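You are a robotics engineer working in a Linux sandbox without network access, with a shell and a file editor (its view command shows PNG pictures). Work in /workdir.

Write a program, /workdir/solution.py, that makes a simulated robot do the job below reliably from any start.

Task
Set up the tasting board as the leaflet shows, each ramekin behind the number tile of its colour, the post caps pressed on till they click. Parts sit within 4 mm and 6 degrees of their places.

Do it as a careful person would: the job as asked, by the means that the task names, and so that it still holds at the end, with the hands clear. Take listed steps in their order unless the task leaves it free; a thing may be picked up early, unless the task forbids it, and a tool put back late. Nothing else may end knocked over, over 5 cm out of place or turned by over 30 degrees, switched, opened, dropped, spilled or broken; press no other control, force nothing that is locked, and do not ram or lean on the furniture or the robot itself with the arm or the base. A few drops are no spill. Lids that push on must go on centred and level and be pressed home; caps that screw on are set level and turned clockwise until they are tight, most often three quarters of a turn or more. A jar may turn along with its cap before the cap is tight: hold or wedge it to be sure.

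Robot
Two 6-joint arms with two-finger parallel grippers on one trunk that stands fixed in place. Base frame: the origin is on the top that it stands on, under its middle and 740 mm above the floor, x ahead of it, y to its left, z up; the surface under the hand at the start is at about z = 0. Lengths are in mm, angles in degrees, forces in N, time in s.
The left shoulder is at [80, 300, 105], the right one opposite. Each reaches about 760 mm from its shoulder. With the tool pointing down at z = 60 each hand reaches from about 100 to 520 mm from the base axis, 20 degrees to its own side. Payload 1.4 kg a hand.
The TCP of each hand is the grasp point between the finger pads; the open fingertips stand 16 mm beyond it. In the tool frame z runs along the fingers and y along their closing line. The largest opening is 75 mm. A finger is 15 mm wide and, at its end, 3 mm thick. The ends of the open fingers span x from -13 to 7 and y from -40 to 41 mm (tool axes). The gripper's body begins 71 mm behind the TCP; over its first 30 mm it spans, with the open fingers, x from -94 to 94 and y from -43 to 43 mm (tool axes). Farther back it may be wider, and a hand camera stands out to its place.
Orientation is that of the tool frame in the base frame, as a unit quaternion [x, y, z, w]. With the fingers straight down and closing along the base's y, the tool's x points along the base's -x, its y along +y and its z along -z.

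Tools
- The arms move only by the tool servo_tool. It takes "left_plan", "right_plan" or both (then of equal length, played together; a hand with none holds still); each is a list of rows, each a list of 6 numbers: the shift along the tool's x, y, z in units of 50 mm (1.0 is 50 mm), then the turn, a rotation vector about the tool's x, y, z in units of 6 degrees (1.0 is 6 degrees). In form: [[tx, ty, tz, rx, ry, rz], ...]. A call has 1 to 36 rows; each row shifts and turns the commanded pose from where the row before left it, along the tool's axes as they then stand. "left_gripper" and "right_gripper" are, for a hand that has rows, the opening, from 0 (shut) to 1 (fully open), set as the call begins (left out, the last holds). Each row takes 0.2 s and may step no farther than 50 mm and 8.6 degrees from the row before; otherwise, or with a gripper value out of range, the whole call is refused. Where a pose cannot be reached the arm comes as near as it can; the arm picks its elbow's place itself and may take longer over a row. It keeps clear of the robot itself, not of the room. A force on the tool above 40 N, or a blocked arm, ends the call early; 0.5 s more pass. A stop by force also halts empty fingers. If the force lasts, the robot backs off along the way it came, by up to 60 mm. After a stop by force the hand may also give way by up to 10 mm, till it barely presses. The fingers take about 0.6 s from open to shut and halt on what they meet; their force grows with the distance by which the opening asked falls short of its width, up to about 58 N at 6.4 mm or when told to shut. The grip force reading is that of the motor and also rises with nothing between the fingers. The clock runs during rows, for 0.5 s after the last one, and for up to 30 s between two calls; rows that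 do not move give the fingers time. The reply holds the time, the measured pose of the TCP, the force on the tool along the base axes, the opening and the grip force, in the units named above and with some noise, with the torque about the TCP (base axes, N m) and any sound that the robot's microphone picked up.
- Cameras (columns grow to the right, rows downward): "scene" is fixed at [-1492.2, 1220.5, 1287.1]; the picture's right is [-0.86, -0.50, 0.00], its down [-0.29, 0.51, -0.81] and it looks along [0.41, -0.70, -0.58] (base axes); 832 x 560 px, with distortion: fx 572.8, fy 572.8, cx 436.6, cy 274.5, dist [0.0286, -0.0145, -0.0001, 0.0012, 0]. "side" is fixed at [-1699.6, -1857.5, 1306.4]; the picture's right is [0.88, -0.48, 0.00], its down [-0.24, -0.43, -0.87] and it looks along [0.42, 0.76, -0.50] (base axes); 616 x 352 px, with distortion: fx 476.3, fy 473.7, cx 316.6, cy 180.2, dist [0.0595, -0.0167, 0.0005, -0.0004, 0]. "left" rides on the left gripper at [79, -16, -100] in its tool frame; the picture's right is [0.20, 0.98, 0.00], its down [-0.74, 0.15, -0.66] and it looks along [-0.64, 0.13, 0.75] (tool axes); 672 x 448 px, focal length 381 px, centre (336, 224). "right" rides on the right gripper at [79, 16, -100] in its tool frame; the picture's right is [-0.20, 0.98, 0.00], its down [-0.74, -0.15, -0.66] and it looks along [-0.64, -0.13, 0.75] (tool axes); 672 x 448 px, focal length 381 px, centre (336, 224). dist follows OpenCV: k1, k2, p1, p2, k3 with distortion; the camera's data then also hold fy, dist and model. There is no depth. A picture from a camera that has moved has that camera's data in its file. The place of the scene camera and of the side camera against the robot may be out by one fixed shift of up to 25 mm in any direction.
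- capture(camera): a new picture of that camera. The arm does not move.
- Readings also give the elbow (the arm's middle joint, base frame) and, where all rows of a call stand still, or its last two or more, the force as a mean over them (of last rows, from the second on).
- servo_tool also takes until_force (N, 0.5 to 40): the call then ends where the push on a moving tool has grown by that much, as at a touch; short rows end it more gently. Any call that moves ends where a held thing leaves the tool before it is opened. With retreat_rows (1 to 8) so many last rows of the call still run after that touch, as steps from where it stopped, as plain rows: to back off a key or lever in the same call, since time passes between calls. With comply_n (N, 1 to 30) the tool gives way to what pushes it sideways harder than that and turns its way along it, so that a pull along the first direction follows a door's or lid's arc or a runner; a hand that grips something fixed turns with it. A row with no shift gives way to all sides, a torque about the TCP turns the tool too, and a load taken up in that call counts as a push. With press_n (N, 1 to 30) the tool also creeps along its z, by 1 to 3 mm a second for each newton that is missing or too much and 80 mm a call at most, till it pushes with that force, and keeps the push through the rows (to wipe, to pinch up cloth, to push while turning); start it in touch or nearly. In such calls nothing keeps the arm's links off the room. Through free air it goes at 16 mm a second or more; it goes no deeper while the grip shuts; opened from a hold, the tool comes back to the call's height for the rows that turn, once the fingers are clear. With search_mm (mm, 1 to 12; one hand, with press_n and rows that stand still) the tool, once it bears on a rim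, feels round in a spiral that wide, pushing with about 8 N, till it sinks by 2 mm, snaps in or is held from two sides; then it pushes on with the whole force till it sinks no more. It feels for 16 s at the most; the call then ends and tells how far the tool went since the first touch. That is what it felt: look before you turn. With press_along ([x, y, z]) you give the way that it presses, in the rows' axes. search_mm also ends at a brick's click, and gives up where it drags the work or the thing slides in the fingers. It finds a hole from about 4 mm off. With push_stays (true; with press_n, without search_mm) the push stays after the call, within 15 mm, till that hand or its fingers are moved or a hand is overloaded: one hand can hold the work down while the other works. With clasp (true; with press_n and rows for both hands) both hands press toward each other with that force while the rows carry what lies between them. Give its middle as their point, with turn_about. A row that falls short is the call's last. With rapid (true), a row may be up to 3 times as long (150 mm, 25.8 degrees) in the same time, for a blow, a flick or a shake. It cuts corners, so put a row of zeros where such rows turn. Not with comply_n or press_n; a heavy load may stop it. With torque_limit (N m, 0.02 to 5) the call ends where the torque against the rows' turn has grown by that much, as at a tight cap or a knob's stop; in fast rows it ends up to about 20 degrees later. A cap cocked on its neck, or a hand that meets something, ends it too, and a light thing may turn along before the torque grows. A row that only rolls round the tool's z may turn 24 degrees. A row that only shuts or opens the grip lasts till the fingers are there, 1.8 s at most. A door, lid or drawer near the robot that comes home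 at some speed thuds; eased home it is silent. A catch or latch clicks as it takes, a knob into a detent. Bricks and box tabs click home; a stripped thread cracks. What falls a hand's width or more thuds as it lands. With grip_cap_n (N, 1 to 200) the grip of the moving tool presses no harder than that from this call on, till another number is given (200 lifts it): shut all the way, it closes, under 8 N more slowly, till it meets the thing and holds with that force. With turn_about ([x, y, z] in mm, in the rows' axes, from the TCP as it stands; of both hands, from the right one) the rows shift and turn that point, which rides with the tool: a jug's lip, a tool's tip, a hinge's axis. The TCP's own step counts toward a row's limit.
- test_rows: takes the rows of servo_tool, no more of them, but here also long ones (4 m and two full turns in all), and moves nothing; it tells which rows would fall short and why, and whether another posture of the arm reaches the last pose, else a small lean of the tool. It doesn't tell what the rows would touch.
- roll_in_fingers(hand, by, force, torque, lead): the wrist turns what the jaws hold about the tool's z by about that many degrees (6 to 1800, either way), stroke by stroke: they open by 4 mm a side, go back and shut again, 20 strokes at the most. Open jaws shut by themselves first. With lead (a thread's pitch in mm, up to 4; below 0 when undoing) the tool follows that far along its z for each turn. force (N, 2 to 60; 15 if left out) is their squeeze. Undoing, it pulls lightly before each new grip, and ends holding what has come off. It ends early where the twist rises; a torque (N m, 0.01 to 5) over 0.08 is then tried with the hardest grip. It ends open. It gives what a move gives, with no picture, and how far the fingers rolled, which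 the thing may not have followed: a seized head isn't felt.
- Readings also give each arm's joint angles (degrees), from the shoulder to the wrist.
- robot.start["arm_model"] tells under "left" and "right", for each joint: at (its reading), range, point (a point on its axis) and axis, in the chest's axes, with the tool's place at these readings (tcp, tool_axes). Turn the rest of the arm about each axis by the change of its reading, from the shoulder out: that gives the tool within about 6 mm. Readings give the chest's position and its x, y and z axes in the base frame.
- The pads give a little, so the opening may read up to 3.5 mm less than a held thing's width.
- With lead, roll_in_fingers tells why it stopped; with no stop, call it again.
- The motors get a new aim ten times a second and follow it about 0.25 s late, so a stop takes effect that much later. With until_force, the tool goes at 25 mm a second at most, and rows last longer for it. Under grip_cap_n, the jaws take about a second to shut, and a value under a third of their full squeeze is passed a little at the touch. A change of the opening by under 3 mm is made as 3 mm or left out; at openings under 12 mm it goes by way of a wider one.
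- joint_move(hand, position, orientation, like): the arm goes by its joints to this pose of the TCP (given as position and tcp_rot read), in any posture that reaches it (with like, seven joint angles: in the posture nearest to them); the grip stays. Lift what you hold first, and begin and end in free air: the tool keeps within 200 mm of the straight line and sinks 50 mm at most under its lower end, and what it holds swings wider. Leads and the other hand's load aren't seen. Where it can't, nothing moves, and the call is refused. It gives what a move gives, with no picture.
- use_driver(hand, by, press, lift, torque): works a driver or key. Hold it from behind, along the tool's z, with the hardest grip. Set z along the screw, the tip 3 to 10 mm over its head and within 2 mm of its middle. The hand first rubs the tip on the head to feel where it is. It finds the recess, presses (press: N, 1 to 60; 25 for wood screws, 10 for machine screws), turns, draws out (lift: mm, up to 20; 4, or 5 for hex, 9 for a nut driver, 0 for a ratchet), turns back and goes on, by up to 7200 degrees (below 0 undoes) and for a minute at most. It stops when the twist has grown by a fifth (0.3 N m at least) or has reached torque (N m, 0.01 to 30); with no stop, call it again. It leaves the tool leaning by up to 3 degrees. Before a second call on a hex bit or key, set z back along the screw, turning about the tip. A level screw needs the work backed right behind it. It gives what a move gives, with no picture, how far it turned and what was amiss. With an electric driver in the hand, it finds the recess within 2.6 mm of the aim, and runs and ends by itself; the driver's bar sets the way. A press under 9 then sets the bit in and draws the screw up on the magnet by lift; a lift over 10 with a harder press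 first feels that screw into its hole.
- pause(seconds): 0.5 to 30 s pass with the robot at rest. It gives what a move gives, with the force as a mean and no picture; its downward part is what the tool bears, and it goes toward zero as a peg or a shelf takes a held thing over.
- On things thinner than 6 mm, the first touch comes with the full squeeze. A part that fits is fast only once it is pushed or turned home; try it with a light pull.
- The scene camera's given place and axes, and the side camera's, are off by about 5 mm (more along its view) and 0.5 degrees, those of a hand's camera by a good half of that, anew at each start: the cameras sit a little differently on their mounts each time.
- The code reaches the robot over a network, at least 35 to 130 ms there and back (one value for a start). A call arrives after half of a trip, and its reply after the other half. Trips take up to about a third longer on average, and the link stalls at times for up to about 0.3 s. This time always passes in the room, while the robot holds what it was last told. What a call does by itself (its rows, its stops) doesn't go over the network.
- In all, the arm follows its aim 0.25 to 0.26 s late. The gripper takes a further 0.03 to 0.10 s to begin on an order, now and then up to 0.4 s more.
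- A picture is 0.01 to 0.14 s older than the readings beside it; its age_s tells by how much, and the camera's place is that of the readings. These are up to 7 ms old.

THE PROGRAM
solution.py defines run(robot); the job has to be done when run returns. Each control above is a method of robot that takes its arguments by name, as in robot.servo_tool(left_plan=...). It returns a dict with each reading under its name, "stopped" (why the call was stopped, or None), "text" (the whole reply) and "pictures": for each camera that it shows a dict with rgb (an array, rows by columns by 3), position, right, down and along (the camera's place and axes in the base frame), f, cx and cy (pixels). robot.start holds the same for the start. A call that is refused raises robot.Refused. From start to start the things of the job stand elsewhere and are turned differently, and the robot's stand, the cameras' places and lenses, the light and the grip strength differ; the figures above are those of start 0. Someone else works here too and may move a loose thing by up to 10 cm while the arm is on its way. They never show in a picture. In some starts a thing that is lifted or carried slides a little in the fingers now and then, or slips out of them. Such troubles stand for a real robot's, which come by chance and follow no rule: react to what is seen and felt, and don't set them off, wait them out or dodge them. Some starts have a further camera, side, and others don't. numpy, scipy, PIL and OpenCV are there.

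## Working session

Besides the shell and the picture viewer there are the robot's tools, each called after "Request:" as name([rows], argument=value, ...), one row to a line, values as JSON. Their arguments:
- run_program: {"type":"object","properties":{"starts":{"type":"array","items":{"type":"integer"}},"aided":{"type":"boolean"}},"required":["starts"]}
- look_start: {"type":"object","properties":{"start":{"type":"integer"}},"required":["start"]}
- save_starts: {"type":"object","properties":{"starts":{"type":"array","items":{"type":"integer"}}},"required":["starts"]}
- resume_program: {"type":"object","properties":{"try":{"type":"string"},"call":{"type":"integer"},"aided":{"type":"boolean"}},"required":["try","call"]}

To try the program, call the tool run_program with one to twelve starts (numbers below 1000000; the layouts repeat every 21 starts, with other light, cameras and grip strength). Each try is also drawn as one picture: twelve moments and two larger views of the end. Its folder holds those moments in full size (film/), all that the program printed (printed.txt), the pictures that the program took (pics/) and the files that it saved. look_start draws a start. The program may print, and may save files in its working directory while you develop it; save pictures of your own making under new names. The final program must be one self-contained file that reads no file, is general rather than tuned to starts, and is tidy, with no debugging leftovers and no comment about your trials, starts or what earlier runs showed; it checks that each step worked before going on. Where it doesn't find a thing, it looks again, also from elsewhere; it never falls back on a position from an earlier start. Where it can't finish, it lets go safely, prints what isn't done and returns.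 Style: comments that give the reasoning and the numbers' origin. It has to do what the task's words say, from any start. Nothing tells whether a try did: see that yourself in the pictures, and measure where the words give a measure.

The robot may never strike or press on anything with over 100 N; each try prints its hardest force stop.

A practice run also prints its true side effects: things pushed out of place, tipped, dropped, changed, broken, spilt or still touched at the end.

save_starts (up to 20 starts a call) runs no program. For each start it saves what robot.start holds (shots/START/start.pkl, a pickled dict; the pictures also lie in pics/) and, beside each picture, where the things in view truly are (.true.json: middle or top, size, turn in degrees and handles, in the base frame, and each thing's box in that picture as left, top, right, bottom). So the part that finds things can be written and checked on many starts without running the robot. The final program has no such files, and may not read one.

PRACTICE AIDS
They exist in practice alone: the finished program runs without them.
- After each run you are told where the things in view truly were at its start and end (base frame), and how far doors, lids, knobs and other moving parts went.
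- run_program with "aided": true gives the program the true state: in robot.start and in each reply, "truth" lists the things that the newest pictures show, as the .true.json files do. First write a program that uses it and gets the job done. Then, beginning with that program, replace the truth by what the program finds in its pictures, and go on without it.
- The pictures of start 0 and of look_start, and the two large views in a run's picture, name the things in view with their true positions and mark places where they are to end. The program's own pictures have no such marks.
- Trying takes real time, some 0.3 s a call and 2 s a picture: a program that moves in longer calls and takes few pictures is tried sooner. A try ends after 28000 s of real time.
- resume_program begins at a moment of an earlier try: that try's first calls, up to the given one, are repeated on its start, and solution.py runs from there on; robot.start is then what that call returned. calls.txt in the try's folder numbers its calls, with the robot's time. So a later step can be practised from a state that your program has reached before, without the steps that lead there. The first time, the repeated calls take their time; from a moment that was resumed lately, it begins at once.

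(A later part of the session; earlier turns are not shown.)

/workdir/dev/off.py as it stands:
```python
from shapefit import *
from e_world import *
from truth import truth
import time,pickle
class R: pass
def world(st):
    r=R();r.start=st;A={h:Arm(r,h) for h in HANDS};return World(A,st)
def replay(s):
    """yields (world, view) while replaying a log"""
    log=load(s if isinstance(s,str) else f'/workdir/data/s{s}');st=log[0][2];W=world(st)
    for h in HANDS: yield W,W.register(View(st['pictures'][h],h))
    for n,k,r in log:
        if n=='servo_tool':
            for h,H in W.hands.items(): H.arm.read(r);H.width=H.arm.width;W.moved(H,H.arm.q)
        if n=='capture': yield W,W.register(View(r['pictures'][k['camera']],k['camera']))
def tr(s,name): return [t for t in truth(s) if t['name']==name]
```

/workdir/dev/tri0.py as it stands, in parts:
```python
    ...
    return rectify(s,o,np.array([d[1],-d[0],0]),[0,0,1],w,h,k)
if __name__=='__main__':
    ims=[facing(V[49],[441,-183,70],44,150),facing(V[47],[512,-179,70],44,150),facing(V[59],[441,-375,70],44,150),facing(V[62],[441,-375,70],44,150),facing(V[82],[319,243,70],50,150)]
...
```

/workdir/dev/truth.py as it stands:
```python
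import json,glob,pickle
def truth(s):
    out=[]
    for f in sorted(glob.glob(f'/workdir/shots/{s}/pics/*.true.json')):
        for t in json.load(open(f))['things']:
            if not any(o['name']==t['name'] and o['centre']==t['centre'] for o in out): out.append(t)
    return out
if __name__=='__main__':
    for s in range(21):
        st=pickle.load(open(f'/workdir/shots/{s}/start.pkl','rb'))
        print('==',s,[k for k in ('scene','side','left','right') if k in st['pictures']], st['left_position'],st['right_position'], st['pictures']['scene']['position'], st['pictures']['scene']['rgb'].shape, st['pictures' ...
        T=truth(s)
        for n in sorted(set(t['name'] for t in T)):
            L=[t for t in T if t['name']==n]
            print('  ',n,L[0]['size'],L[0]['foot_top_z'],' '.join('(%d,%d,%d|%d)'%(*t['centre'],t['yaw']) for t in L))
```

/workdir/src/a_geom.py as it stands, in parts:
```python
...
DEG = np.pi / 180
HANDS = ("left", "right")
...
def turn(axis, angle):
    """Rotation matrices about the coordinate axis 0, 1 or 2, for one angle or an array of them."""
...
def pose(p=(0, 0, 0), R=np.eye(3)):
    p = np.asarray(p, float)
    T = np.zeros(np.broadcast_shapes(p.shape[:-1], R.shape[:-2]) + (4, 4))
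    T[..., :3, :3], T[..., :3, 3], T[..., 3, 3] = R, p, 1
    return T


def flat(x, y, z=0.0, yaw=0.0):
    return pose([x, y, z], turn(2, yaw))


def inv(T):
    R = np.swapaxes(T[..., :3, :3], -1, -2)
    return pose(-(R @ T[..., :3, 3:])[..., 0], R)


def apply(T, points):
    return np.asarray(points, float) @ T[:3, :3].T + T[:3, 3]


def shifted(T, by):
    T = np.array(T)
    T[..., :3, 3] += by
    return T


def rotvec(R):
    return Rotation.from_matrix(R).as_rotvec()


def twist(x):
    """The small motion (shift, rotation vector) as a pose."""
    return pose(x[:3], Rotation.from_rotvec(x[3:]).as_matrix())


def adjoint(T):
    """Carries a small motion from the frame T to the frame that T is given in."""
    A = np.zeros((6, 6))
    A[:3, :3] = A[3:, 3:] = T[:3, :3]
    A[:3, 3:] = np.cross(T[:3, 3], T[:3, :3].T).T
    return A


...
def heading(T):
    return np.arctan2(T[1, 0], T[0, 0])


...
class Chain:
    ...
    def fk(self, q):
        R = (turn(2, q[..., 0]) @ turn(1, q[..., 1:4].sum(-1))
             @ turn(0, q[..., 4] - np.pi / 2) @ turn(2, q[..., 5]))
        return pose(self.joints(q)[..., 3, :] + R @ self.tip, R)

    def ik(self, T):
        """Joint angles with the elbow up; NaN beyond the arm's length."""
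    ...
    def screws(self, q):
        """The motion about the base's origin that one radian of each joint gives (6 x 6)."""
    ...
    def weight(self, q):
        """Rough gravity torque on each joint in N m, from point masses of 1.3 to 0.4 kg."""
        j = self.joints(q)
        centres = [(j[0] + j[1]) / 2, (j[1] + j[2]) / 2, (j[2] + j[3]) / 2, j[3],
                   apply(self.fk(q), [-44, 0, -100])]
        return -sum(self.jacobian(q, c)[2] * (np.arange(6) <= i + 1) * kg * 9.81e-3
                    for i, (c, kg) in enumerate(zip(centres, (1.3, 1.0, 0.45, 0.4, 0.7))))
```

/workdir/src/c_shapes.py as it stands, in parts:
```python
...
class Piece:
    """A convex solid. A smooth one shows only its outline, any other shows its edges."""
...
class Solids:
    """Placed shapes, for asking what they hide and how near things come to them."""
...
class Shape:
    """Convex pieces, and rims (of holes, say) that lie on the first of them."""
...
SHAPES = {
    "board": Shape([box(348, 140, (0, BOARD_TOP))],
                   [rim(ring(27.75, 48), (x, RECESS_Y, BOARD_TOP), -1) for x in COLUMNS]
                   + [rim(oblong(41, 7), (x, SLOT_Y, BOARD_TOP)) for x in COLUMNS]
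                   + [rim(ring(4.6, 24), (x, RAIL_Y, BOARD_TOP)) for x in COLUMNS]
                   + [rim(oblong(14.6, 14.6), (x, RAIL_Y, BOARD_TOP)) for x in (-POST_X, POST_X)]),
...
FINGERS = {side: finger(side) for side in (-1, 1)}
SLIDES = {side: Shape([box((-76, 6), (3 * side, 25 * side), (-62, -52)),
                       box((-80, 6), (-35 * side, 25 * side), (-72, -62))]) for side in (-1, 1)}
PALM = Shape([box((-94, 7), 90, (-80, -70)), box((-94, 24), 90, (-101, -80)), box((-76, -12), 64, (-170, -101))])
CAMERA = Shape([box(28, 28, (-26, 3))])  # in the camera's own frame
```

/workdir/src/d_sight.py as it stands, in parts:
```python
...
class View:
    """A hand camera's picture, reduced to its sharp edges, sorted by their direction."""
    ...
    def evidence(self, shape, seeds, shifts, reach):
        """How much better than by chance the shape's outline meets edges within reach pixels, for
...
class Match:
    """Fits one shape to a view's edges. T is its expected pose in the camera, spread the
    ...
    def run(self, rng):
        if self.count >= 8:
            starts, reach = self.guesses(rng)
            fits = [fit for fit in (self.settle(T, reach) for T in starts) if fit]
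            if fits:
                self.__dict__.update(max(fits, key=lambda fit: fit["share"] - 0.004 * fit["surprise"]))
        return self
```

```bash
cd /workdir/src; cat > e_world.py <<'E'
from d_sight import *
from b_arm import Arm
from copy import copy


# ---------------------------------------------------------------- knowing where everything is

def doubt(shift, tilt, spin, lift=None):
    """Covariance of a pose from standard deviations: sideways and upward in mm, turns in degrees."""
    return np.diag(np.square([shift, shift, shift if lift is None else lift, tilt * DEG, tilt * DEG, spin * DEG]))


class Thing:
    """Something with a pose T relative to its parent (None for the table), refined by the filter."""

    def __init__(self, kind, T, parent=None, shape=None):
        self.kind, self.T, self.parent, self.shape = kind, T, parent, shape or SHAPES.get(kind)
        self.slots, self.colour = None, None


class Hand:
    """The true pose of a tool: its joint readings plus errors that the filter learns. Each joint
    has an offset, a sag per N m of load, some backlash, and a remainder that changes as it moves."""

    kind, parent = "hand", None
    SIGMAS = np.array([[2.0] * 6, [0.12] * 6, [0.15] * 6, [0.09] * 6]) * DEG

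    def __init__(self, world, arm):
        self.world, self.arm, self.name, self.chain = world, arm, arm.hand, arm.chain
        self.q, self.play, self.width = arm.q.copy(), np.zeros(6), arm.width
        self.slots = world.grow(np.diag(self.SIGMAS.ravel() ** 2))

    def factors(self, q):
        load = self.chain.weight(q) - [0, 5, 5, 0, 0, 0]  # the usual load is part of the offset
        return np.array([np.ones(6), load, self.play, np.ones(6)])

    def error(self):
        return (self.world.errors[self.slots].reshape(4, 6) * self.factors(self.q)).sum(0)

    def true(self):
        return self.q + self.error()


class Eye:
    """A camera where it was for one picture: its hand as it then stood, and its mount."""

    kind = "eye"
    T = property(lambda self: self.camera.T)

    def __init__(self, hand, remainder):
        self.camera, self.slots, self.parent = hand.camera, hand.camera.slots, copy(hand)
        self.parent.slots = np.append(hand.slots[:18], remainder)


class World:
    """One Kalman filter over both arms' errors, both cameras' mounts and the poses of all things."""

    def __init__(self, arms, start):
        self.P, self.errors, self.things, self.hands = np.zeros((0, 0)), np.zeros(0), [], {}
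        self.rng = np.random.default_rng(1)
        self.spare = []
        self.remainders = [self.grow(np.zeros((6, 6))) for _ in range(24)]  # of the latest views
        for name, arm in arms.items():
            hand = self.hands[name] = Hand(self, arm)
            hand.mount = inv(arm.chain.fk(arm.q)) @ View(start["pictures"][name], name).told
            hand.camera = self.add(Thing("camera", hand.mount.copy(), hand), doubt(2.0, 0.25, 0.25, 3.2))

    def grow(self, spread):
        n, k = len(self.P), len(spread)
        self.P = np.block([[self.P, np.zeros((n, k))], [np.zeros((k, n)), spread]])
        self.errors = np.append(self.errors, np.zeros(k))
        return np.arange(n, n + k)

    def add(self, thing, spread):
        thing.slots = self.spare.pop() if self.spare else self.grow(spread)
        self.reset(thing, spread)
        self.things.append(thing)
        return thing

    def remove(self, thing):
        self.things.remove(thing)
        self.spare.append(thing.slots)

    def reset(self, thing, spread):
        self.P[thing.slots], self.P[:, thing.slots] = 0, 0
        self.loosen(thing, spread)

    def loosen(self, thing, spread):
        self.P[np.ix_(thing.slots, thing.slots)] += spread

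    def save(self):
        return self.P.copy(), self.errors.copy(), [(t, t.T) for t in self.things]

    def restore(self, saved):
        self.P, self.errors = saved[0].copy(), saved[1].copy()
        for thing, T in saved[2]:
            thing.T = T

    def all(self, kind):
        return [t for t in self.things if t.kind == kind]

    def where(self, thing):
        if thing is None:
            return np.eye(4)
        return thing.chain.fk(thing.true()) if thing.kind == "hand" else self.where(thing.parent) @ thing.T

    def sensitivity(self, thing):
        """How the thing moves about the base's origin with each of the filter's unknowns."""
        if thing is None:
            return np.zeros((6, len(self.P)))
        S = self.sensitivity(thing.parent)
        if thing.kind == "hand":
            S[:, thing.slots] = np.tile(thing.chain.screws(thing.true()), 4) * thing.factors(thing.q).ravel()
        else:
            S[:, thing.slots] = adjoint(self.where(thing))
        return S

    def between(self, frame, thing):
        """The thing's pose in that frame, and how it moves, in its own axes, with the unknowns."""
        T = self.where(thing)
        return inv(self.where(frame)) @ T, adjoint(inv(T)) @ (self.sensitivity(thing) - self.sensitivity(frame))

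    def attach(self, thing, parent):
        """From now on the thing moves with that parent; where it is, and how surely, stays."""
        thing.T, H = self.between(parent, thing)
        thing.parent = parent
        self.P[thing.slots] = H @ self.P
        self.P[:, thing.slots] = self.P @ H.T

    def measure(self, frame, thing, T, information, pull=np.zeros(6)):
        """Takes in that the thing was found at T in that frame."""
        total = np.zeros(len(self.P))
        for _ in range(3):
            expected, H = self.between(frame, thing)
            step = inv(expected) @ T
            gain = self.P @ H.T @ np.linalg.inv(information @ H @ self.P @ H.T + np.eye(6))
            change = gain @ (information @ (np.append(step[:3, 3], rotvec(step[:3, :3])) + H @ total) + pull) - total
            self.errors += change
            for other in self.things:
                other.T = other.T @ twist(change[other.slots])
            total += change
            if np.abs(change).max() < 0.3:
                break
        self.P -= gain @ information @ (H @ self.P)
        self.P = (self.P + self.P.T) / 2

    def moved(self, hand, q, play=None):
        """New joint readings: backlash follows the motion, and the remainder is partly forgotten."""
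        step = q - hand.q
        hand.play = (hand.play + step / (0.15 * DEG)).clip(-1, 1) if play is None else play
        keep = np.exp(-np.abs(step) / (8 * DEG) - np.abs(step).max() / (30 * DEG) - 0.02)
        slots = hand.slots[18:]
        self.errors[slots] *= keep
        self.P[slots] *= keep[:, None]
        self.P[:, slots] *= keep
        self.P[slots, slots] += (1 - keep ** 2) * Hand.SIGMAS[3] ** 2
        hand.q = q.copy()

    def placed(self, without=()):
        return [(t, t.shape, self.where(t)) for t in self.things if t.shape and t not in without]

    def body(self, hand, q=None, width=None):
        """The shapes of a hand and its arm, at true joint angles q."""
        q = hand.true() if q is None else q
        T, half = hand.chain.fk(q), (hand.width if width is None else width) / 2
        return ([(hand, shapes[side], T @ pose([0, side * half, 0])) for shapes in (FINGERS, SLIDES) for side in (-1, 1)]
                + [(hand, PALM, T), (hand.camera, CAMERA, T @ hand.camera.T)])

    def register(self, view):
        """Gives a new view a place of its own in the filter, so that it can be used later on."""
        hand = self.hands[view.hand]
        self.moved(hand, hand.chain.ik(view.told @ inv(hand.mount)))
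        own, now = self.remainders.pop(0), hand.slots[18:]
        self.remainders.append(own)
        self.errors[own], self.P[own] = self.errors[now], self.P[now]
        self.P[:, own] = self.P[:, now]
        view.eye = Eye(hand, own)
        back = inv(self.where(view.eye))
        view.hands = [(owner, shape, back @ T) for h in self.hands.values() for owner, shape, T in self.body(h)
                      if owner is not hand.camera]
        return view

    def see_fingers(self, view):
        """The fingers show where the camera really sits on its hand."""
        hand = self.hands[view.hand]
        both = Shape([Piece(p.corners + [0, side * hand.width / 2, 0]) for side in (-1, 1) for p in FINGERS[side].pieces])
        T, H = self.between(hand.camera, hand)
        others = Solids([item for item in view.hands if item[1] in SLIDES.values()])
        match = Match(view, both, T, H @ self.P @ H.T + doubt(0.3, 0.1, 0.1), others).run(self.rng)
        if match.share > 0.5:
            self.measure(hand.camera, hand, match.T, match.information / 2, match.pull / 2)
        return match

    def expect(self, view, thing, spread=0):
        """Readies a search for the thing in the view, where and as widely as the filter expects it."""
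        T, H = self.between(view.eye, thing)
        back = inv(self.where(view.eye))
        others = Solids([(owner, shape, back @ U) for owner, shape, U in self.placed([thing])] + view.hands)
        return Match(view, thing.shape, T, H @ self.P @ H.T + spread, others)

    def accept(self, thing, match):
        self.measure(match.view.eye, thing, match.T, match.information, match.pull)

    def confirm(self, thing, views, most=5):
        """Fits the thing in the views that show most of it. Returns the marks found and sought."""
        counts = [self.expect(view, thing).count for view in views]
        found = sought = 0
        for k in np.argsort(counts)[::-1][:most]:
            match = self.expect(views[k], thing).run(self.rng)
            if match.count >= 20:
                found, sought = found + match.found, sought + match.count
                if match.share > 0.5 and match.surprise < 25:
                    self.accept(thing, match)
        return found, sought

    def sweep(self, shape, views, low, high, yaws, rest=np.eye(4), count=4):
        """The likeliest poses of a shape that rests anywhere between the corners low and high,
        turned anyhow within yaws: a coarse grid first, then ever finer tries round the best."""
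        step, backs = 8, [inv(self.where(view.eye)) for view in views]
        arm = np.linalg.norm(apply(rest, shape.corners)[:, :2], axis=1).max()
        spin = np.arange(*yaws, min(0.4, 1.4 * step / arm)) if yaws[1] > yaws[0] else np.array(yaws[:1])
        seeds = np.stack(np.meshgrid(*[np.arange(a, b + 7 * step, 8 * step) for a, b in zip(low, high)], spin), -1).reshape(-1, 3)
        shifts = np.stack(np.meshgrid(*[np.arange(-3.5, 4) * step] * 2, [0]), -1).reshape(-1, 3)
        for reach in (12, 7, 4):
            T = pose(seeds * [1, 1, 0], turn(2, seeds[:, 2])) @ rest
            score = sum(view.evidence(shape, back @ T, shifts @ back[:3, :3].T, reach) for view, back in zip(views, backs))
            best = np.argsort(-score.ravel())[:3000]
            tries, score = seeds[best // len(shifts)] + shifts[best % len(shifts)], score.ravel()[best]
            peaks, free = [], np.ones(len(tries), bool)
            while free.any() and len(peaks) < (count if reach == 4 else 8 * reach):
                peaks.append(free.argmax())
                free &= np.linalg.norm((tries - tries[peaks[-1]]) * [1, 1, arm], axis=1) > (30 if reach == 4 else reach)
            jitter = self.rng.standard_normal((40, 3)) * [1, 1, (len(spin) > 1) / arm] * reach / 3
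            seeds, shifts = (tries[peaks, None] + jitter).reshape(-1, 3), np.zeros((1, 3))
        return [(flat(x, y, 0, yaw) @ rest, s) for (x, y, yaw), s in zip(tries[peaks], score[peaks])]

    def choose(self, thing, places, spread, views):
        """Tries the thing at each of the places and leaves it at the one that the views bear out
        best. Returns the marks found and sought there."""
        before, results = self.save(), []
        for T in places:
            self.restore(before)
            thing.T = T
            self.reset(thing, spread)
            found, sought = self.confirm(thing, views)
            results.append((found - 0.5 * sought, found, sought, self.save()))
        best = max(results, key=lambda result: result[0])
        self.restore(best[3])
        self.last = [(r[1], r[2]) for r in results]
        return best[1:3]
E
cd ../dev; cat > t9.py <<'E'
from off import *
def calib(s):
    V=[]
    for i,(W,v) in enumerate(replay(s)):
        if i<2 or i in(4,10): W.see_fingers(v)
        V.append(v)
    b=W.add(Thing('board',np.eye(4)),doubt(25,.05,4,.1))
    c=[T for h in HANDS for T,_ in W.sweep(b.shape,[v for v in V if v.hand==h],(200,-300),(650,300),(-135*DEG,-45*DEG),count=2)]
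    r=W.choose(b,c,doubt(25,.05,4,.1),V)
    return W,V,b
def calib2(s):
    W,V,b=calib(s)
    T=b.T
    W2=None;V=[]
    for i,(W2,v) in enumerate(replay(s)):
        if i<2 or i in(4,10): W2.see_fingers(v)
        V.append(v)
    b=W2.add(Thing('board',T),doubt(25,.05,4,.1));W2.last=W.last;W2.sur=[]
    for k in np.argsort([-W2.expect(v,b).count for v in V]):
        m=W2.expect(V[k],b).run(W2.rng)
        if m.count>40:
            W2.sur.append((m.share,m.surprise))
            if m.share>.5 and m.surprise<40: W2.accept(b,m)
    return W2,V,b
if __name__=='__main__':
  for s in map(int,sys.argv[1:]):
    t=time.time();W,V,b=calib2(s);B=tr(s,'tasting board')[0]
    print(s,(b.T[:2,3]-B['centre'][:2]).round(1),'%.1f'%(heading(b.T)/DEG-B['yaw']),np.sqrt(np.diag(W.P)[b.slots][:2]).round(1),' '.join('%d/%d'%a for a in W.last),'|',' '.join('%.2f/%d'%a for a in W.sur),'%.0fs'%(time.time()-t))
    for v in V: v.cache={}
    pickle.dump((W,V,b),open(f'/workdir/data/cal{s}.pkl','wb'))
E
cat > par.sh <<'E'
#!/bin/bash
export OMP_NUM_THREADS=1
(python3 $1 0 2 4 6 8 10 12 14 16 18 20 > /tmp/a.txt 2>&1 & python3 $1 1 3 5 7 9 11 13 15 17 19 > /tmp/b.txt 2>&1; wait); cat /tmp/a.txt /tmp/b.txt
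E
chmod +x par.sh; sed -i 's/^class R: pass/from types import SimpleNamespace as R/' off.py; ./par.sh t9.py
```

```text
0 [  1.2 -15.7] -2.5 [1.2 0.8] 1791/2119 780/1724 1793/2116 1424/1661 | 0.85/1 0.85/1 0.87/5 0.81/0 0.84/2 0.93/7 0.86/5 0.85/10 0.83/3 0.88/4 0.42/5 0.76/10 8s
2 [ 1.6 -0.5] -0.6 [1.1 0.7] 1800/2081 1570/1798 1799/2080 1674/1910 | 0.75/0 0.98/1 0.87/1 0.93/4 0.82/5 0.89/4 0.89/5 0.85/7 0.94/3 0.88/10 0.87/10 0.91/2 7s
4 [-8.2 -1.2] -0.3 [2.8 0.9] 1721/2093 555/1549 1719/2091 517/1429 | 0.82/1 0.83/0 0.80/4 0.87/6 0.77/4 0.80/5 0.80/3 0.84/5 0.73/7 0.45/0 8s
6 [1.1 3.3] 1.1 [1.1 0.7] 1876/2113 1882/2109 1878/2111 1276/1992 | 0.93/0 0.96/1 0.80/2 0.80/7 0.94/4 0.82/10 0.99/3 0.82/2 0.85/4 0.64/13 0.91/8 0.90/0 9s
8 [-4.9  1.7] 0.3 [0.9 0.7] 1524/1646 1235/1558 1519/1656 1473/1559 | 0.98/0 0.94/1 0.85/2 0.90/3 0.92/1 0.93/7 0.96/1 0.97/3 0.90/3 0.96/0 0.97/1 0.76/15 9s
10 [ -6.9 -10.6] -1.2 [1.1 0.7] 1656/2049 1667/2052 1658/2053 1610/2054 | 0.82/2 0.83/1 0.74/1 0.73/2 0.95/7 0.78/6 0.69/1 0.86/9 0.79/9 0.91/8 0.72/3 0.74/6 8s
12 [1.3 5.6] 2.2 [1.  0.7] 1585/2014 1213/1891 1576/2014 1454/1775 | 0.87/2 0.81/17 0.76/5 0.87/4 0.64/5 0.63/9 0.80/3 0.85/3 0.85/16 0.90/1 0.98/6 0.81/10 8s
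14 [-4.1  4.9] 0.8 [1.1 0.7] 1787/2140 918/1917 1782/2139 1791/2142 | 0.80/1 0.87/3 0.85/1 0.85/24 0.81/2 0.85/6 0.94/4 0.82/11 0.85/8 0.49/19 0.86/4 0.81/18 7s
16 [  2.8 -11.1] -1.7 [1.1 0.7] 1904/2131 267/1209 1906/2132 1907/2132 | 0.85/0 0.97/1 0.86/2 0.81/0 0.98/8 0.88/4 0.92/4 0.71/20 0.79/3 0.97/23 1.00/10 0.69/13 7s
18 [-8.9 10.4] 0.7 [0.9 0.7] 1330/2096 242/1747 1915/2076 1897/2038 | 0.93/5 0.89/0 0.96/2 0.95/13 0.92/5 0.88/4 0.81/26 0.93/6 0.98/17 0.92/1 0.97/2 0.72/3 8s
20 [ 4.3 16.5] 2.4 [1.1 0.7] 1833/2126 1293/2140 429/1440 1834/2126 | 0.86/3 0.85/1 0.90/8 0.79/0 0.93/3 0.85/9 0.95/5 0.84/8 0.86/13 0.90/7 0.74/6 0.81/0 7s
1 [12.4  2.9] 1.2 [1.1 0.7] 1907/2110 1903/2109 802/1660 1905/2110 | 0.88/2 0.93/1 0.87/1 0.87/0 0.97/2 0.98/14 0.92/2 0.82/8 0.99/4 1.00/10 0.97/2 0.78/7 8s
3 [ 8.5 -8.4] -1.1 [1.8 0.8] 287/1915 866/1748 1643/1963 1601/1886 | 0.85/3 0.83/0 0.88/4 0.83/5 0.82/2 0.93/7 0.80/10 0.86/7 0.81/5 0.80/1 0.47/1 0.99/8 7s
5 [-10.2   4.4] 0.9 [1.  0.7] 1673/2056 1083/2090 1677/2055 1201/2070 | 0.80/4 0.86/2 0.74/3 0.87/4 0.84/5 0.85/10 0.86/5 0.81/4 0.85/2 0.99/0 0.78/0 0.77/9 8s
7 [-5.1 11.5] 2.1 [0.9 0.7] 1562/1600 1094/1575 1573/1603 1552/1578 | 0.99/4 0.95/1 0.95/4 0.89/17 0.98/3 0.99/3 1.00/1 0.98/5 0.99/0 0.93/4 1.00/3 0.43/12 10s
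9 [ 0.4 -0.5] -0.6 [1.2 0.9] 1767/2143 1192/2002 1753/2142 1186/1991 | 0.83/0 0.82/2 0.88/8 0.83/1 0.79/1 0.75/11 0.84/2 0.78/15 0.91/2 0.74/2 0.92/8 10s
11 [ 15.  -12.8] -1.4 [1.1 0.7] 217/1682 556/1441 1820/2120 1808/2089 | 0.84/5 0.89/2 0.84/2 0.82/1 0.93/3 0.85/8 0.87/3 0.79/10 0.75/6 0.84/1 0.86/13 0.98/1 8s
13 [  1.4 -18.9] -2.8 [1.1 0.7] 416/1502 401/1471 1748/2088 1474/1842 | 0.81/3 0.88/4 0.81/10 0.71/3 0.97/7 0.86/7 0.83/14 0.78/0 0.76/4 0.86/8 0.65/11 0.96/0 8s
15 [4.9 1.6] 0.6 [1.1 0.7] 1852/2161 1800/2089 1842/2159 1812/2090 | 0.84/0 0.84/1 0.83/0 0.91/1 0.86/4 0.95/2 0.86/7 0.92/6 0.83/13 1.00/5 0.92/1 0.74/11 7s
17 [  6.3 -31.2] -4.2 [1.4 0.9] 646/1621 570/1528 1462/1835 1109/1975 | 0.80/6 0.85/5 0.88/11 0.84/4 0.87/9 0.81/2 0.83/5 0.95/1 0.79/2 0.63/6 0.48/0 0.60/3 8s
19 [ 8.3 -3.5] -0.3 [1.  0.7] 1913/2116 708/1734 1912/2113 1919/2072 | 0.92/1 0.97/1 0.83/1 0.95/5 0.84/1 0.96/5 0.92/2 0.81/8 0.85/2 0.76/8 0.85/9 0.96/0 8s
```

```bash
cd /workdir/dev; cat > t10.py <<'E'
from off import *
np.set_printoptions(suppress=True,linewidth=150)
for s in (0,1,7,10,17):
    log=load(f'/workdir/data/s{s}');st=log[0][2];W,V,b=pickle.load(open(f'/workdir/data/cal{s}.pkl','rb'))
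    print(s,st['chest position'],st['chest axes'][0],[ (H.chain.base,H.chain.lengths.round(1),H.chain.tip.round(1)) for H in W.hands.values()][:1],W.hands['right'].chain.base)
    print('  truth',[(t['centre'],t['yaw']) for t in tr(s,'tasting board')],{(tuple(t['centre']),t['yaw']) for n,k,r in log if n=='capture' for t in r.get('truth',[]) if t['name']=='tasting board'})
    for H in W.hands.values(): print('  ',(W.errors[H.slots].reshape(4,6)[:3]/DEG).round(2).tolist(),(inv(H.mount)@H.camera.T)[:3,3].round(1))
E
python3 t10.py
```

```text
0 [-0.1, 0.1, 104.9] [1.0, 0.0, 0.0] [(array([ 59.9, 300.1,   0. ]), array([264.1, 252.2,  74. ]), array([ 44. ,   0. , 166.3]))] [  59.9 -299.9    0. ]
  truth [([449.0, 32.0, 12.0], -82.0)] {((449.0, 32.0, 12.0), -82.0)}
   [[-2.04, 0.02, -1.0, -1.55, 0.04, -0.97], [0.0, 0.04, 0.03, 0.02, -0.0, 0.0], [-0.08, -0.01, 0.03, -0.03, -0.22, -0.09]] [-2.8 -0.2  1.4]
   [[-2.5, 0.04, 0.33, 3.15, -0.74, 1.04], [0.0, 0.23, 0.02, 0.03, -0.0, 0.0], [-0.09, -0.05, 0.03, -0.11, -0.12, -0.1]] [ 0.5 -2.6  0.6]
1 [-0.0, -0.0, 104.9] [1.0, 0.0, 0.0] [(array([ 60., 300.,   0.]), array([264. , 252.2,  74. ]), array([ 44. ,   0. , 166.2]))] [  60. -300.    0.]
  truth [([432.0, -46.0, 12.0], -102.0)] {((432.0, -46.0, 12.0), -102.0)}
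   [[0.65, -0.01, -0.54, -0.88, 0.29, -1.71], [0.0, 0.02, 0.04, 0.04, 0.0, -0.0], [-0.23, 0.0, -0.01, -0.08, -0.18, -0.03]] [-2.5 -3.8 -2.6]
   [[1.05, 0.36, -1.21, -2.29, 1.0, 0.86], [0.0, -0.01, 0.04, 0.02, -0.0, 0.0], [-0.16, 0.06, 0.02, -0.03, -0.16, -0.08]] [-2.   2.1 -5.7]
7 [0.0, 0.1, 105.1] [1.0, 0.0, 0.0] [(array([ 60. , 300.1,   0. ]), array([264. , 252.2,  74. ]), array([ 44. ,   0.1, 166.3]))] [  60.  -299.9    0. ]
  truth [([334.0, -21.0, 12.0], -92.0)] {((334.0, -21.0, 12.0), -92.0)}
   [[2.79, 0.24, 0.14, 4.69, 1.1, 1.02], [0.0, 0.24, 0.01, 0.05, 0.0, -0.0], [-0.1, -0.07, 0.02, -0.15, -0.26, -0.05]] [ 3.  -0.9 -2.4]
   [[2.32, 0.13, -0.85, -0.67, -0.55, -1.29], [0.0, 0.03, 0.04, 0.02, 0.0, -0.0], [-0.12, 0.07, -0.02, -0.07, -0.25, -0.15]] [1.  1.6 2.2]
10 [0.2, -0.0, 104.9] [1.0, 0.0, 0.0] [(array([ 60.2, 300. ,   0. ]), array([264.1, 252.2,  74.1]), array([ 44. ,  -0.1, 166.2]))] [  60.2 -300.     0. ]
  truth [([445.0, -30.0, 12.0], -91.0)] {((445.0, -30.0, 12.0), -91.0)}
   [[-1.37, -0.06, -0.7, 0.57, 1.13, 3.34], [0.0, -0.01, 0.03, 0.03, -0.0, 0.0], [-0.16, 0.09, -0.06, -0.14, -0.18, -0.08]] [-1.3  1.5 -0.7]
   [[-1.2, -0.34, 0.19, 3.72, 1.09, 1.63], [0.0, 0.04, 0.09, 0.12, -0.01, -0.0], [-0.17, 0.08, -0.07, -0.11, -0.23, -0.07]] [-1.6  0.6  2.6]
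17 [0.1, -0.1, 104.9] [1.0, 0.0, 0.0] [(array([ 60.1, 299.9,   0. ]), array([264. , 252.3,  74. ]), array([ 44.2,  -0.1, 166.2]))] [  60.1 -300.1    0. ]
  truth [([484.0, 70.0, 12.0], -107.0)] set()
   [[-3.6, -0.14, -1.23, -4.02, 1.46, 2.43], [0.0, 0.03, 0.03, 0.01, 0.01, 0.0], [-0.14, 0.05, 0.01, -0.03, -0.16, -0.23]] [ 1.8  1.3 -2. ]
   [[-3.76, -0.64, 0.65, 5.01, 1.37, 0.59], [0.0, 0.02, 0.04, 0.04, -0.0, 0.0], [-0.09, 0.1, 0.01, -0.11, -0.21, -0.18]] [-4.2 -1.3 -1.4]
```

```bash
cd /workdir/dev; cat > t11.py <<'E'
from off import *
from scipy.optimize import least_squares
np.set_printoptions(suppress=True,linewidth=170,precision=2)
D={}
for s in range(21):
    W,V,b=pickle.load(open(f'/workdir/data/cal{s}.pkl','rb'));B=tr(s,'tasting board')[0];M=[]
    for v in V:
        m=W.expect(v,b,doubt(3,.5,.5)).run(W.rng);v.cache={}
        if m.count>60 and m.share>.7: M.append((v.hand,v.eye.parent.q,v.eye.parent.play,m.T,m.information))
    W0=world(load(f'/workdir/data/s{s}')[0][2])
    for i in(0,1,4,10):
        v=V[i];H=W0.hands[v.hand];H.width=75.1 if i<2 else W.hands[v.hand].width;W0.see_fingers(v);v.cache={}
    D[s]=(M,B,{h:(H.chain,H.camera.T,W0.P[np.ix_(H.camera.slots,H.camera.slots)]) for h,H in W0.hands.items()})
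pickle.dump(D,open('/workdir/data/meas.pkl','wb'))
E
OMP_NUM_THREADS=1 python3 t11.py
cat > t12.py <<'E'
from off import *
from scipy.optimize import least_squares
np.set_printoptions(suppress=True,linewidth=170,precision=2)
D=pickle.load(open('/workdir/data/meas.pkl','rb'))
def solve(s,truth,base,tip=1e-3):
    M,B,A=D[s]
    sig=np.array(([2*DEG]*6+[.12*DEG]*6+[.15*DEG]*6+[1]*6+[base]*3+[tip]*3)*2+([.3,.3,.3*DEG] if truth else [50,50,.2]))
    def res(z):
        x=z*sig;out=[z];Tb=flat(B['centre'][0]+x[-3],B['centre'][1]+x[-2],0,B['yaw']*DEG+x[-1])
        for (h,q,play,T,I),L in zip(M,Ls):
            c,cam,P=A[h];y=x[:30] if h=='left' else x[30:60]
            C=shifted(c.fk(q+y[:6]+y[6:12]*(c.weight(q)-[0,5,5,0,0,0])+y[12:18]*play),y[24:27])@pose(y[27:30])@cam@twist(np.linalg.cholesky(P)@y[18:24])
            d=inv(inv(C)@Tb)@T;out.append(L@np.append(d[:3,3],rotvec(d[:3,:3])))
        return np.hstack(out)
    Ls=[]
    for h,q,play,T,I in M:
        J=adjoint(inv(flat(*B['centre'][:2],0,B['yaw']*DEG)))@A[h][0].screws(q)*.09*DEG
        Ls.append(np.linalg.inv(np.linalg.cholesky(np.linalg.inv(I+1e-6*np.eye(6))+J@J.T)))
    z=np.zeros(63)
    for _ in range(3):
        r=res(z);J=np.array([(res(z+1e-4*e)-r)/1e-4 for e in np.eye(63)]).T;z=z-np.linalg.lstsq(J,r,rcond=None)[0]
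    return (res(z)**2).sum(),6*len(M),z*sig
for s in (0,1,7,10,13,17,20):
    a=solve(s,0,1e-3);b=solve(s,1,1e-3);c=solve(s,1,10);d=solve(s,1,1e-3,10)
    print(s,a[1],'chi2 free %.0f (%s) truth %.0f +base %.0f +tip %.0f'%(a[0],a[2][-3:]/[1,1,DEG],b[0],c[0],d[0]))
    print('    ',c[2][:6]/DEG,c[2][24:27],c[2][30:36]/DEG,c[2][54:57])
E
OMP_NUM_THREADS=1 python3 t12.py
```

```text
0 72 chi2 free 115 ([  1.32 -15.84  -2.59]) truth 341 +base 109 +tip 324
     [ 0.51 -0.05 -1.69 -0.97  0.05 -0.86] [-12.95  -1.73  -3.52] [-0.26  0.02 -1.42  4.5  -0.73  0.8 ] [12.58  0.36 -6.9 ]
1 72 chi2 free 75 ([12.66  2.9   1.21]) truth 419 +base 67 +tip 399
     [-0.05 -0.26 -1.15 -0.22  0.31 -1.39] [-5.62  2.31 -3.8 ] [-0.3   0.04 -1.87 -1.5   0.95  0.58] [-17.21   6.45  -2.9 ]
7 60 chi2 free 82 ([-5.13 11.54  2.15]) truth 258 +base 75 +tip 213
     [ 1.02 -0.2  -0.14  5.47  1.    1.36] [16.39 -3.97 -0.54] [ 0.03 -0.28 -1.52  0.38 -0.57 -1.46] [-5.26 -0.05 -2.7 ]
10 72 chi2 free 115 ([-6.59 -9.73 -1.22]) truth 267 +base 109 +tip 257
     [ 0.18 -0.23 -0.85  0.86  1.02  3.65] [-0.24  0.45 -0.84] [-0.18 -0.17 -1.12  4.73  1.1   1.48] [12.09  3.48 -5.13]
13 72 chi2 free 129 ([  0.33 -18.99  -3.  ]) truth 457 +base 103 +tip 424
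     [ 0.85  0.2  -2.27 -0.79  2.59 -1.37] [-14.12   2.81  -3.97] [ 0.61 -0.21 -1.83  5.74  1.74  1.49] [15.4  -1.79 -6.32]
17 60 chi2 free 70 ([  7.44 -29.39  -3.94]) truth 565 +base 70 +tip 551
     [ 0.36  0.   -2.09 -3.35  1.28  2.36] [-23.59   0.07  -3.17] [-0.14 -0.28  0.41  4.86  1.4   0.31] [15.77  2.27  0.18]
20 72 chi2 free 104 ([ 4.66 16.63  2.34]) truth 389 +base 75 +tip 374
     [-0.08 -0.3  -0.71  3.55 -2.89 -1.78] [ 7.89 -6.39 -1.68] [ 0.21 -0.3  -1.17 -2.46  0.89 -0.24] [-15.48   1.3   -3.16]
```

```bash
cd /workdir/dev; cat > t13.py <<'E'
from off import *
W0,V,b=pickle.load(open('/workdir/data/cal0.pkl','rb'))
D=pickle.load(open('/workdir/data/meas.pkl','rb'));M,B,A=D[0];M=list(M)
for run in('004','005'):
    for i,(W,v) in enumerate(replay(f'/workdir/runs/{run}_start0')):
        if i==0:
            W.errors[:len(W0.errors)-6]=W0.errors[:-6][:len(W.errors)]
            for h in HANDS: W.hands[h].camera.T=W0.hands[h].camera.T
            bb=W.add(Thing('board',b.T),doubt(5,1,1))
        if i<2: continue
        W.P*=0;m=W.expect(v,bb,doubt(5,1,1)).run(W.rng)
        if m.count>100 and m.share>.7: M.append((v.hand,v.eye.parent.q,v.eye.parent.play,m.T,m.information))
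print(len(M));D['big']=(M,B,A);pickle.dump(D,open('/workdir/data/meas.pkl','wb'))
E
OMP_NUM_THREADS=1 python3 t13.py
cat > t12.py <<'E'
from off import *
np.set_printoptions(suppress=True,linewidth=170,precision=2)
D=pickle.load(open('/workdir/data/meas.pkl','rb'))
def solve(s,model,truth=1,rem=.09):
    M,B,A=D[s]
    sig=np.array(([2.5*DEG]*6+[.12*DEG]*6+[.15*DEG]*6+[1]*6+[12]*3+[1e-3]*3)*2+([.3,.3,.3*DEG] if truth else [50,50,.2]))
    def res(z):
        x=z*sig;out=[z];Tb=flat(B['centre'][0]+x[-3],B['centre'][1]+x[-2],0,B['yaw']*DEG+x[-1])
        for (h,q,play,T,I),L in zip(M,Ls):
            c,cam,P=A[h];y=x[:30] if h=='left' else x[30:60]
            e=y[:6]+y[6:12]*(c.weight(q)-[0,5,5,0,0,0])+y[12:18]*play;F=c.fk(q+e)
            if model=='base': F=shifted(F,y[24:27])
            if model=='swing': F=shifted(F,turn(2,q[0])@y[24:27])
            if model=='link': F=shifted(F,turn(2,q[0])@turn(1,q[1:4].sum())@y[24:27])
            if model=='tool': F=F@pose(y[24:27])
            if model=='tcp': F[:3,3]=c.fk(q+e-y[:6]*[0,0,0,1,1,1])[:3,3]
            C=F@cam@twist(np.linalg.cholesky(P)@y[18:24])
            d=inv(inv(C)@Tb)@T;out.append(L@np.append(d[:3,3],rotvec(d[:3,:3])))
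        return np.hstack(out)
    Ls=[]
    for h,q,play,T,I in M:
        J=adjoint(inv(flat(*B['centre'][:2],0,B['yaw']*DEG)))@A[h][0].screws(q)*rem*DEG
        Ls.append(np.linalg.inv(np.linalg.cholesky(np.linalg.inv(I+1e-6*np.eye(6))+J@J.T)))
    z=np.zeros(63)
    for _ in range(3):
        r=res(z);J=np.array([(res(z+1e-4*e)-r)/1e-4 for e in np.eye(63)]).T;z=z-np.linalg.lstsq(J,r,rcond=None)[0]
    return (res(z)**2).sum(),6*len(M),z*sig
if __name__=='__main__':
  for s in ('big',1,7,13,17,20):
    R_={m:solve(s,m) for m in('none','base','swing','link','tool','tcp')}
    print(s,R_['none'][1],{m:int(r[0]) for m,r in R_.items()})
    if s=='big':
        for m,c in R_.items(): print('    ',m,c[2][:6]/DEG,c[2][24:27],c[2][30:36]/DEG,c[2][54:57])
E
OMP_NUM_THREADS=1 python3 t12.py
```

```text
59
big 354 {'none': 2111, 'base': 1165, 'swing': 1700, 'link': 1692, 'tool': 1880, 'tcp': 2142}
     none [-1.01 -1.63  1.14 -2.02 -0.09 -1.17] [ 0. -0. -0.] [-1.67  1.53 -1.7   3.55 -0.83  0.32] [0. 0. 0.]
     base [ 0.35  0.21 -0.31 -2.44  0.04 -0.9 ] [-14.09  -0.04   3.25] [-0.4   0.44 -0.08  3.04 -0.74  0.58] [10.17 -0.76  0.96]
     swing [-1.02  0.07 -0.34 -2.42 -0.05 -1.19] [-9.63  2.06  2.18] [-1.92  0.83 -0.22  2.86 -0.72  0.19] [4.05 3.84 2.98]
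     link [-0.99 -0.09 -0.14 -2.46 -0.03 -1.12] [ 8.49  1.68 -3.48] [-1.98  0.94 -0.03  2.65 -0.73  0.14] [-4.22  3.95 -3.97]
     tool [-1.02 -1.14  0.87 -2.24 -0.03 -1.23] [ 2.55  1.4  -2.18] [-1.6   1.31 -0.52  2.7  -0.79  0.42] [-1.89  0.49 -3.99]
     tcp [-0.78 -0.16 -0.55 -2.01 -0.01 -1.07] [-0. -0. -0.] [-0.97 -0.84  1.41  2.6  -0.58  1.01] [ 0.  0. -0.]
1 72 {'none': 416, 'base': 64, 'swing': 307, 'link': 315, 'tool': 396, 'tcp': 375}
7 60 {'none': 253, 'base': 70, 'swing': 236, 'link': 229, 'tool': 208, 'tcp': 309}
13 72 {'none': 451, 'base': 95, 'swing': 342, 'link': 367, 'tool': 420, 'tcp': 433}
17 60 {'none': 557, 'base': 62, 'swing': 441, 'link': 480, 'tool': 543, 'tcp': 559}
20 72 {'none': 384, 'base': 71, 'swing': 317, 'link': 339, 'tool': 366, 'tcp': 353}
```

```bash
cd /workdir/dev; cat > t14.py <<'E'
from t12 import *
X=[]
for s in range(21):
    c=solve(s,'base')[2];st=load(f'/workdir/data/s{s}')[0][2]
    for k,h in enumerate(HANDS):
        y=c[30*k:30*k+30];a=Arm(R(start=st),h);ch=a.chain
        X.append(np.hstack([y[:6]/DEG,y[24:27],ch.fk(a.q)[:3,3]-ch.fk(a.q+y[:6])[:3,3],ch.fk(a.q)[:3,3]-ch.base]))
X=np.array(X);print('mean',X.mean(0));print('std',X.std(0));d=X[:,6:9]-X[:,9:12];print('diff',d.mean(0),d.std(0))
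print(np.linalg.lstsq(np.column_stack([X[:,:6],np.ones(42)]),X[:,6:9],rcond=None)[0].T)
print(np.sort(np.abs(X[:,3])))
E
OMP_NUM_THREADS=1 python3 t14.py
cat > t15.py <<'E'
from off import *
np.set_printoptions(suppress=True,linewidth=170,precision=2)
D=pickle.load(open('/workdir/data/meas.pkl','rb'))
def solve(s,on,rem=.09):
    M,B,A=D[s];n=54
    g=lambda k,v:v if k in on else 1e-7
    sig=np.array(([2.5*DEG]*6+[g('sag',.15*DEG)]*6+[g('play',.15*DEG)]*6+[1]*6+[12]*3+[g('gain',.01)]*6+[g('quad',.01)]*6+[g('len',2)]*3+[g('tilt',.5*DEG)]*3+[g('cam',2)]*3+[g('cam',.3*DEG)]*3+[g('tip',2)]*3)*2+[.3,.3,.3*DEG])
    Wt=[A[h][0].weight(q)-[0,5,5,0,0,0] for h,q,*_ in M]
    def res(z):
        x=z*sig;out=[z];Tb=flat(B['centre'][0]+x[-3],B['centre'][1]+x[-2],0,B['yaw']*DEG+x[-1])
        for (h,q,play,T,I),L,w in zip(M,Ls,Wt):
            c,cam,P=A[h];y=x[:n] if h=='left' else x[n:2*n];u=q-np.array([0,25,77,60,90,0])*DEG
            e=y[:6]+y[6:12]*w+y[12:18]*play+y[27:33]*u+y[33:39]*u*u;l=c.lengths.copy();c.lengths=l+y[39:42];F=c.fk(q+e);c.lengths=l
            F=shifted(twist(np.append([0,0,0],y[42:45]))@shifted(F,-c.base),c.base+y[24:27])@pose(y[51:54])
            C=F@cam@twist(np.linalg.cholesky(P)@y[18:24]+y[45:51])
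            d=inv(inv(C)@Tb)@T;out.append(L@np.append(d[:3,3],rotvec(d[:3,:3])))
        return np.hstack(out)
    Ls=[]
    for h,q,play,T,I in M:
        J=adjoint(inv(flat(*B['centre'][:2],0,B['yaw']*DEG)))@A[h][0].screws(q)*rem*DEG
        Ls.append(np.linalg.inv(np.linalg.cholesky(np.linalg.inv(I+1e-6*np.eye(6))+J@J.T)))
    z=np.zeros(len(sig))
    for _ in range(3):
        r=res(z);J=np.array([(res(z+1e-4*e)-r)/1e-4 if sg>1e-6 else np.eye(len(r))[k] for k,(e,sg) in enumerate(zip(np.eye(len(z)),sig))]).T;z=z-np.linalg.lstsq(J,r,rcond=None)[0]
    r=res(z);return (r**2).sum(),(r[len(z):].reshape(-1,6)**2).sum(1),z*sig
if __name__=='__main__':
  for on in ('','gain','gain quad','len','tilt','cam','gain quad len tilt cam'):
    c=solve('big',on.split()+['sag','play']);print(on,int(c[0]))
  print(c[1].round().astype(int))
  for y in(c[2][:54],c[2][54:108]): print(y[:18]/DEG,y[24:27],'\n',y[27:39]*100,y[39:42],y[42:45]/DEG,y[45:48],y[48:51]/DEG)
E
OMP_NUM_THREADS=1 python3 t15.py
```

```text
mean [  0.09  -0.18  -1.45   1.72   0.36   0.07  -0.69   0.46  -3.95   1.4    0.5   -7.83 330.6    9.62 119.04]
std [ 0.43  0.33  0.88  2.53  1.25  2.07 10.63  3.73  3.43 11.11  3.91  3.58 36.46 58.97  4.64]
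diff [-2.1  -0.04  3.88] [1.97 1.83 1.65]
[[-0.07 -1.64  2.81  3.97 -0.15 -0.01 -3.68]
 [-5.94 -1.59 -0.56 -0.08  2.7  -0.64 -0.88]
 [ 0.05  4.23  3.75 -0.39  0.25  0.    2.81]]
[0.03 0.15 0.52 0.53 0.56 0.64 0.65 0.66 0.67 0.71 0.78 0.81 0.89 0.97 1.19 1.43 1.65 1.67 1.72 1.86 2.09 2.16 2.23 2.44 2.49 2.84 2.87 2.91 3.08 3.35 3.46 3.81 3.91
 4.34 4.89 5.09 5.1  5.32 5.4  5.45 6.14 6.21]
 1157
gain 1097
gain quad 1062
len 1085
tilt 627
cam 1098
gain quad len tilt cam 524
[  6  18   2   1   2   5   3   5   2   3   3   3   4   2   2   2   1   1   1   1   3   1   3   6   2   1  16   4   3   2   2   2   2   2   1   2   8   4   2   8   4  42
   3  12  14  14  19   2  10   6   1 121   3   9  42   3  35   3   6]
[ 0.35  1.28 -0.78 -2.16  0.53 -0.95  0.    0.06 -0.01  0.04 -0.    0.   -0.21 -0.01  0.01 -0.02 -0.18 -0.1 ] [-10.4    0.67  -0.53] 
 [ 0.13 -0.82 -0.24 -0.61  0.23  0.02  0.01 -0.41  0.51 -0.68 -0.07 -0.16] [ 1.48 -2.   -0.41] [-0.06 -1.09  0.01] [ 0.39 -0.03 -0.97] [-0.08  0.06  0.01]
[-0.51  1.14 -0.18  3.11 -1.74  0.62 -0.    0.06  0.05  0.23  0.01 -0.   -0.17 -0.11 -0.01  0.01 -0.1  -0.04] [14.8  -4.67 -3.25] 
 [ 0.37 -0.43  0.03 -0.71 -0.42 -0.07 -0.3  -0.63  0.68 -0.3  -0.14  0.  ] [ 1.56 -0.91 -0.47] [-0.78 -1.13 -0.02] [-0.21  0.57 -2.4 ] [-0.22  0.11  0.11]
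```

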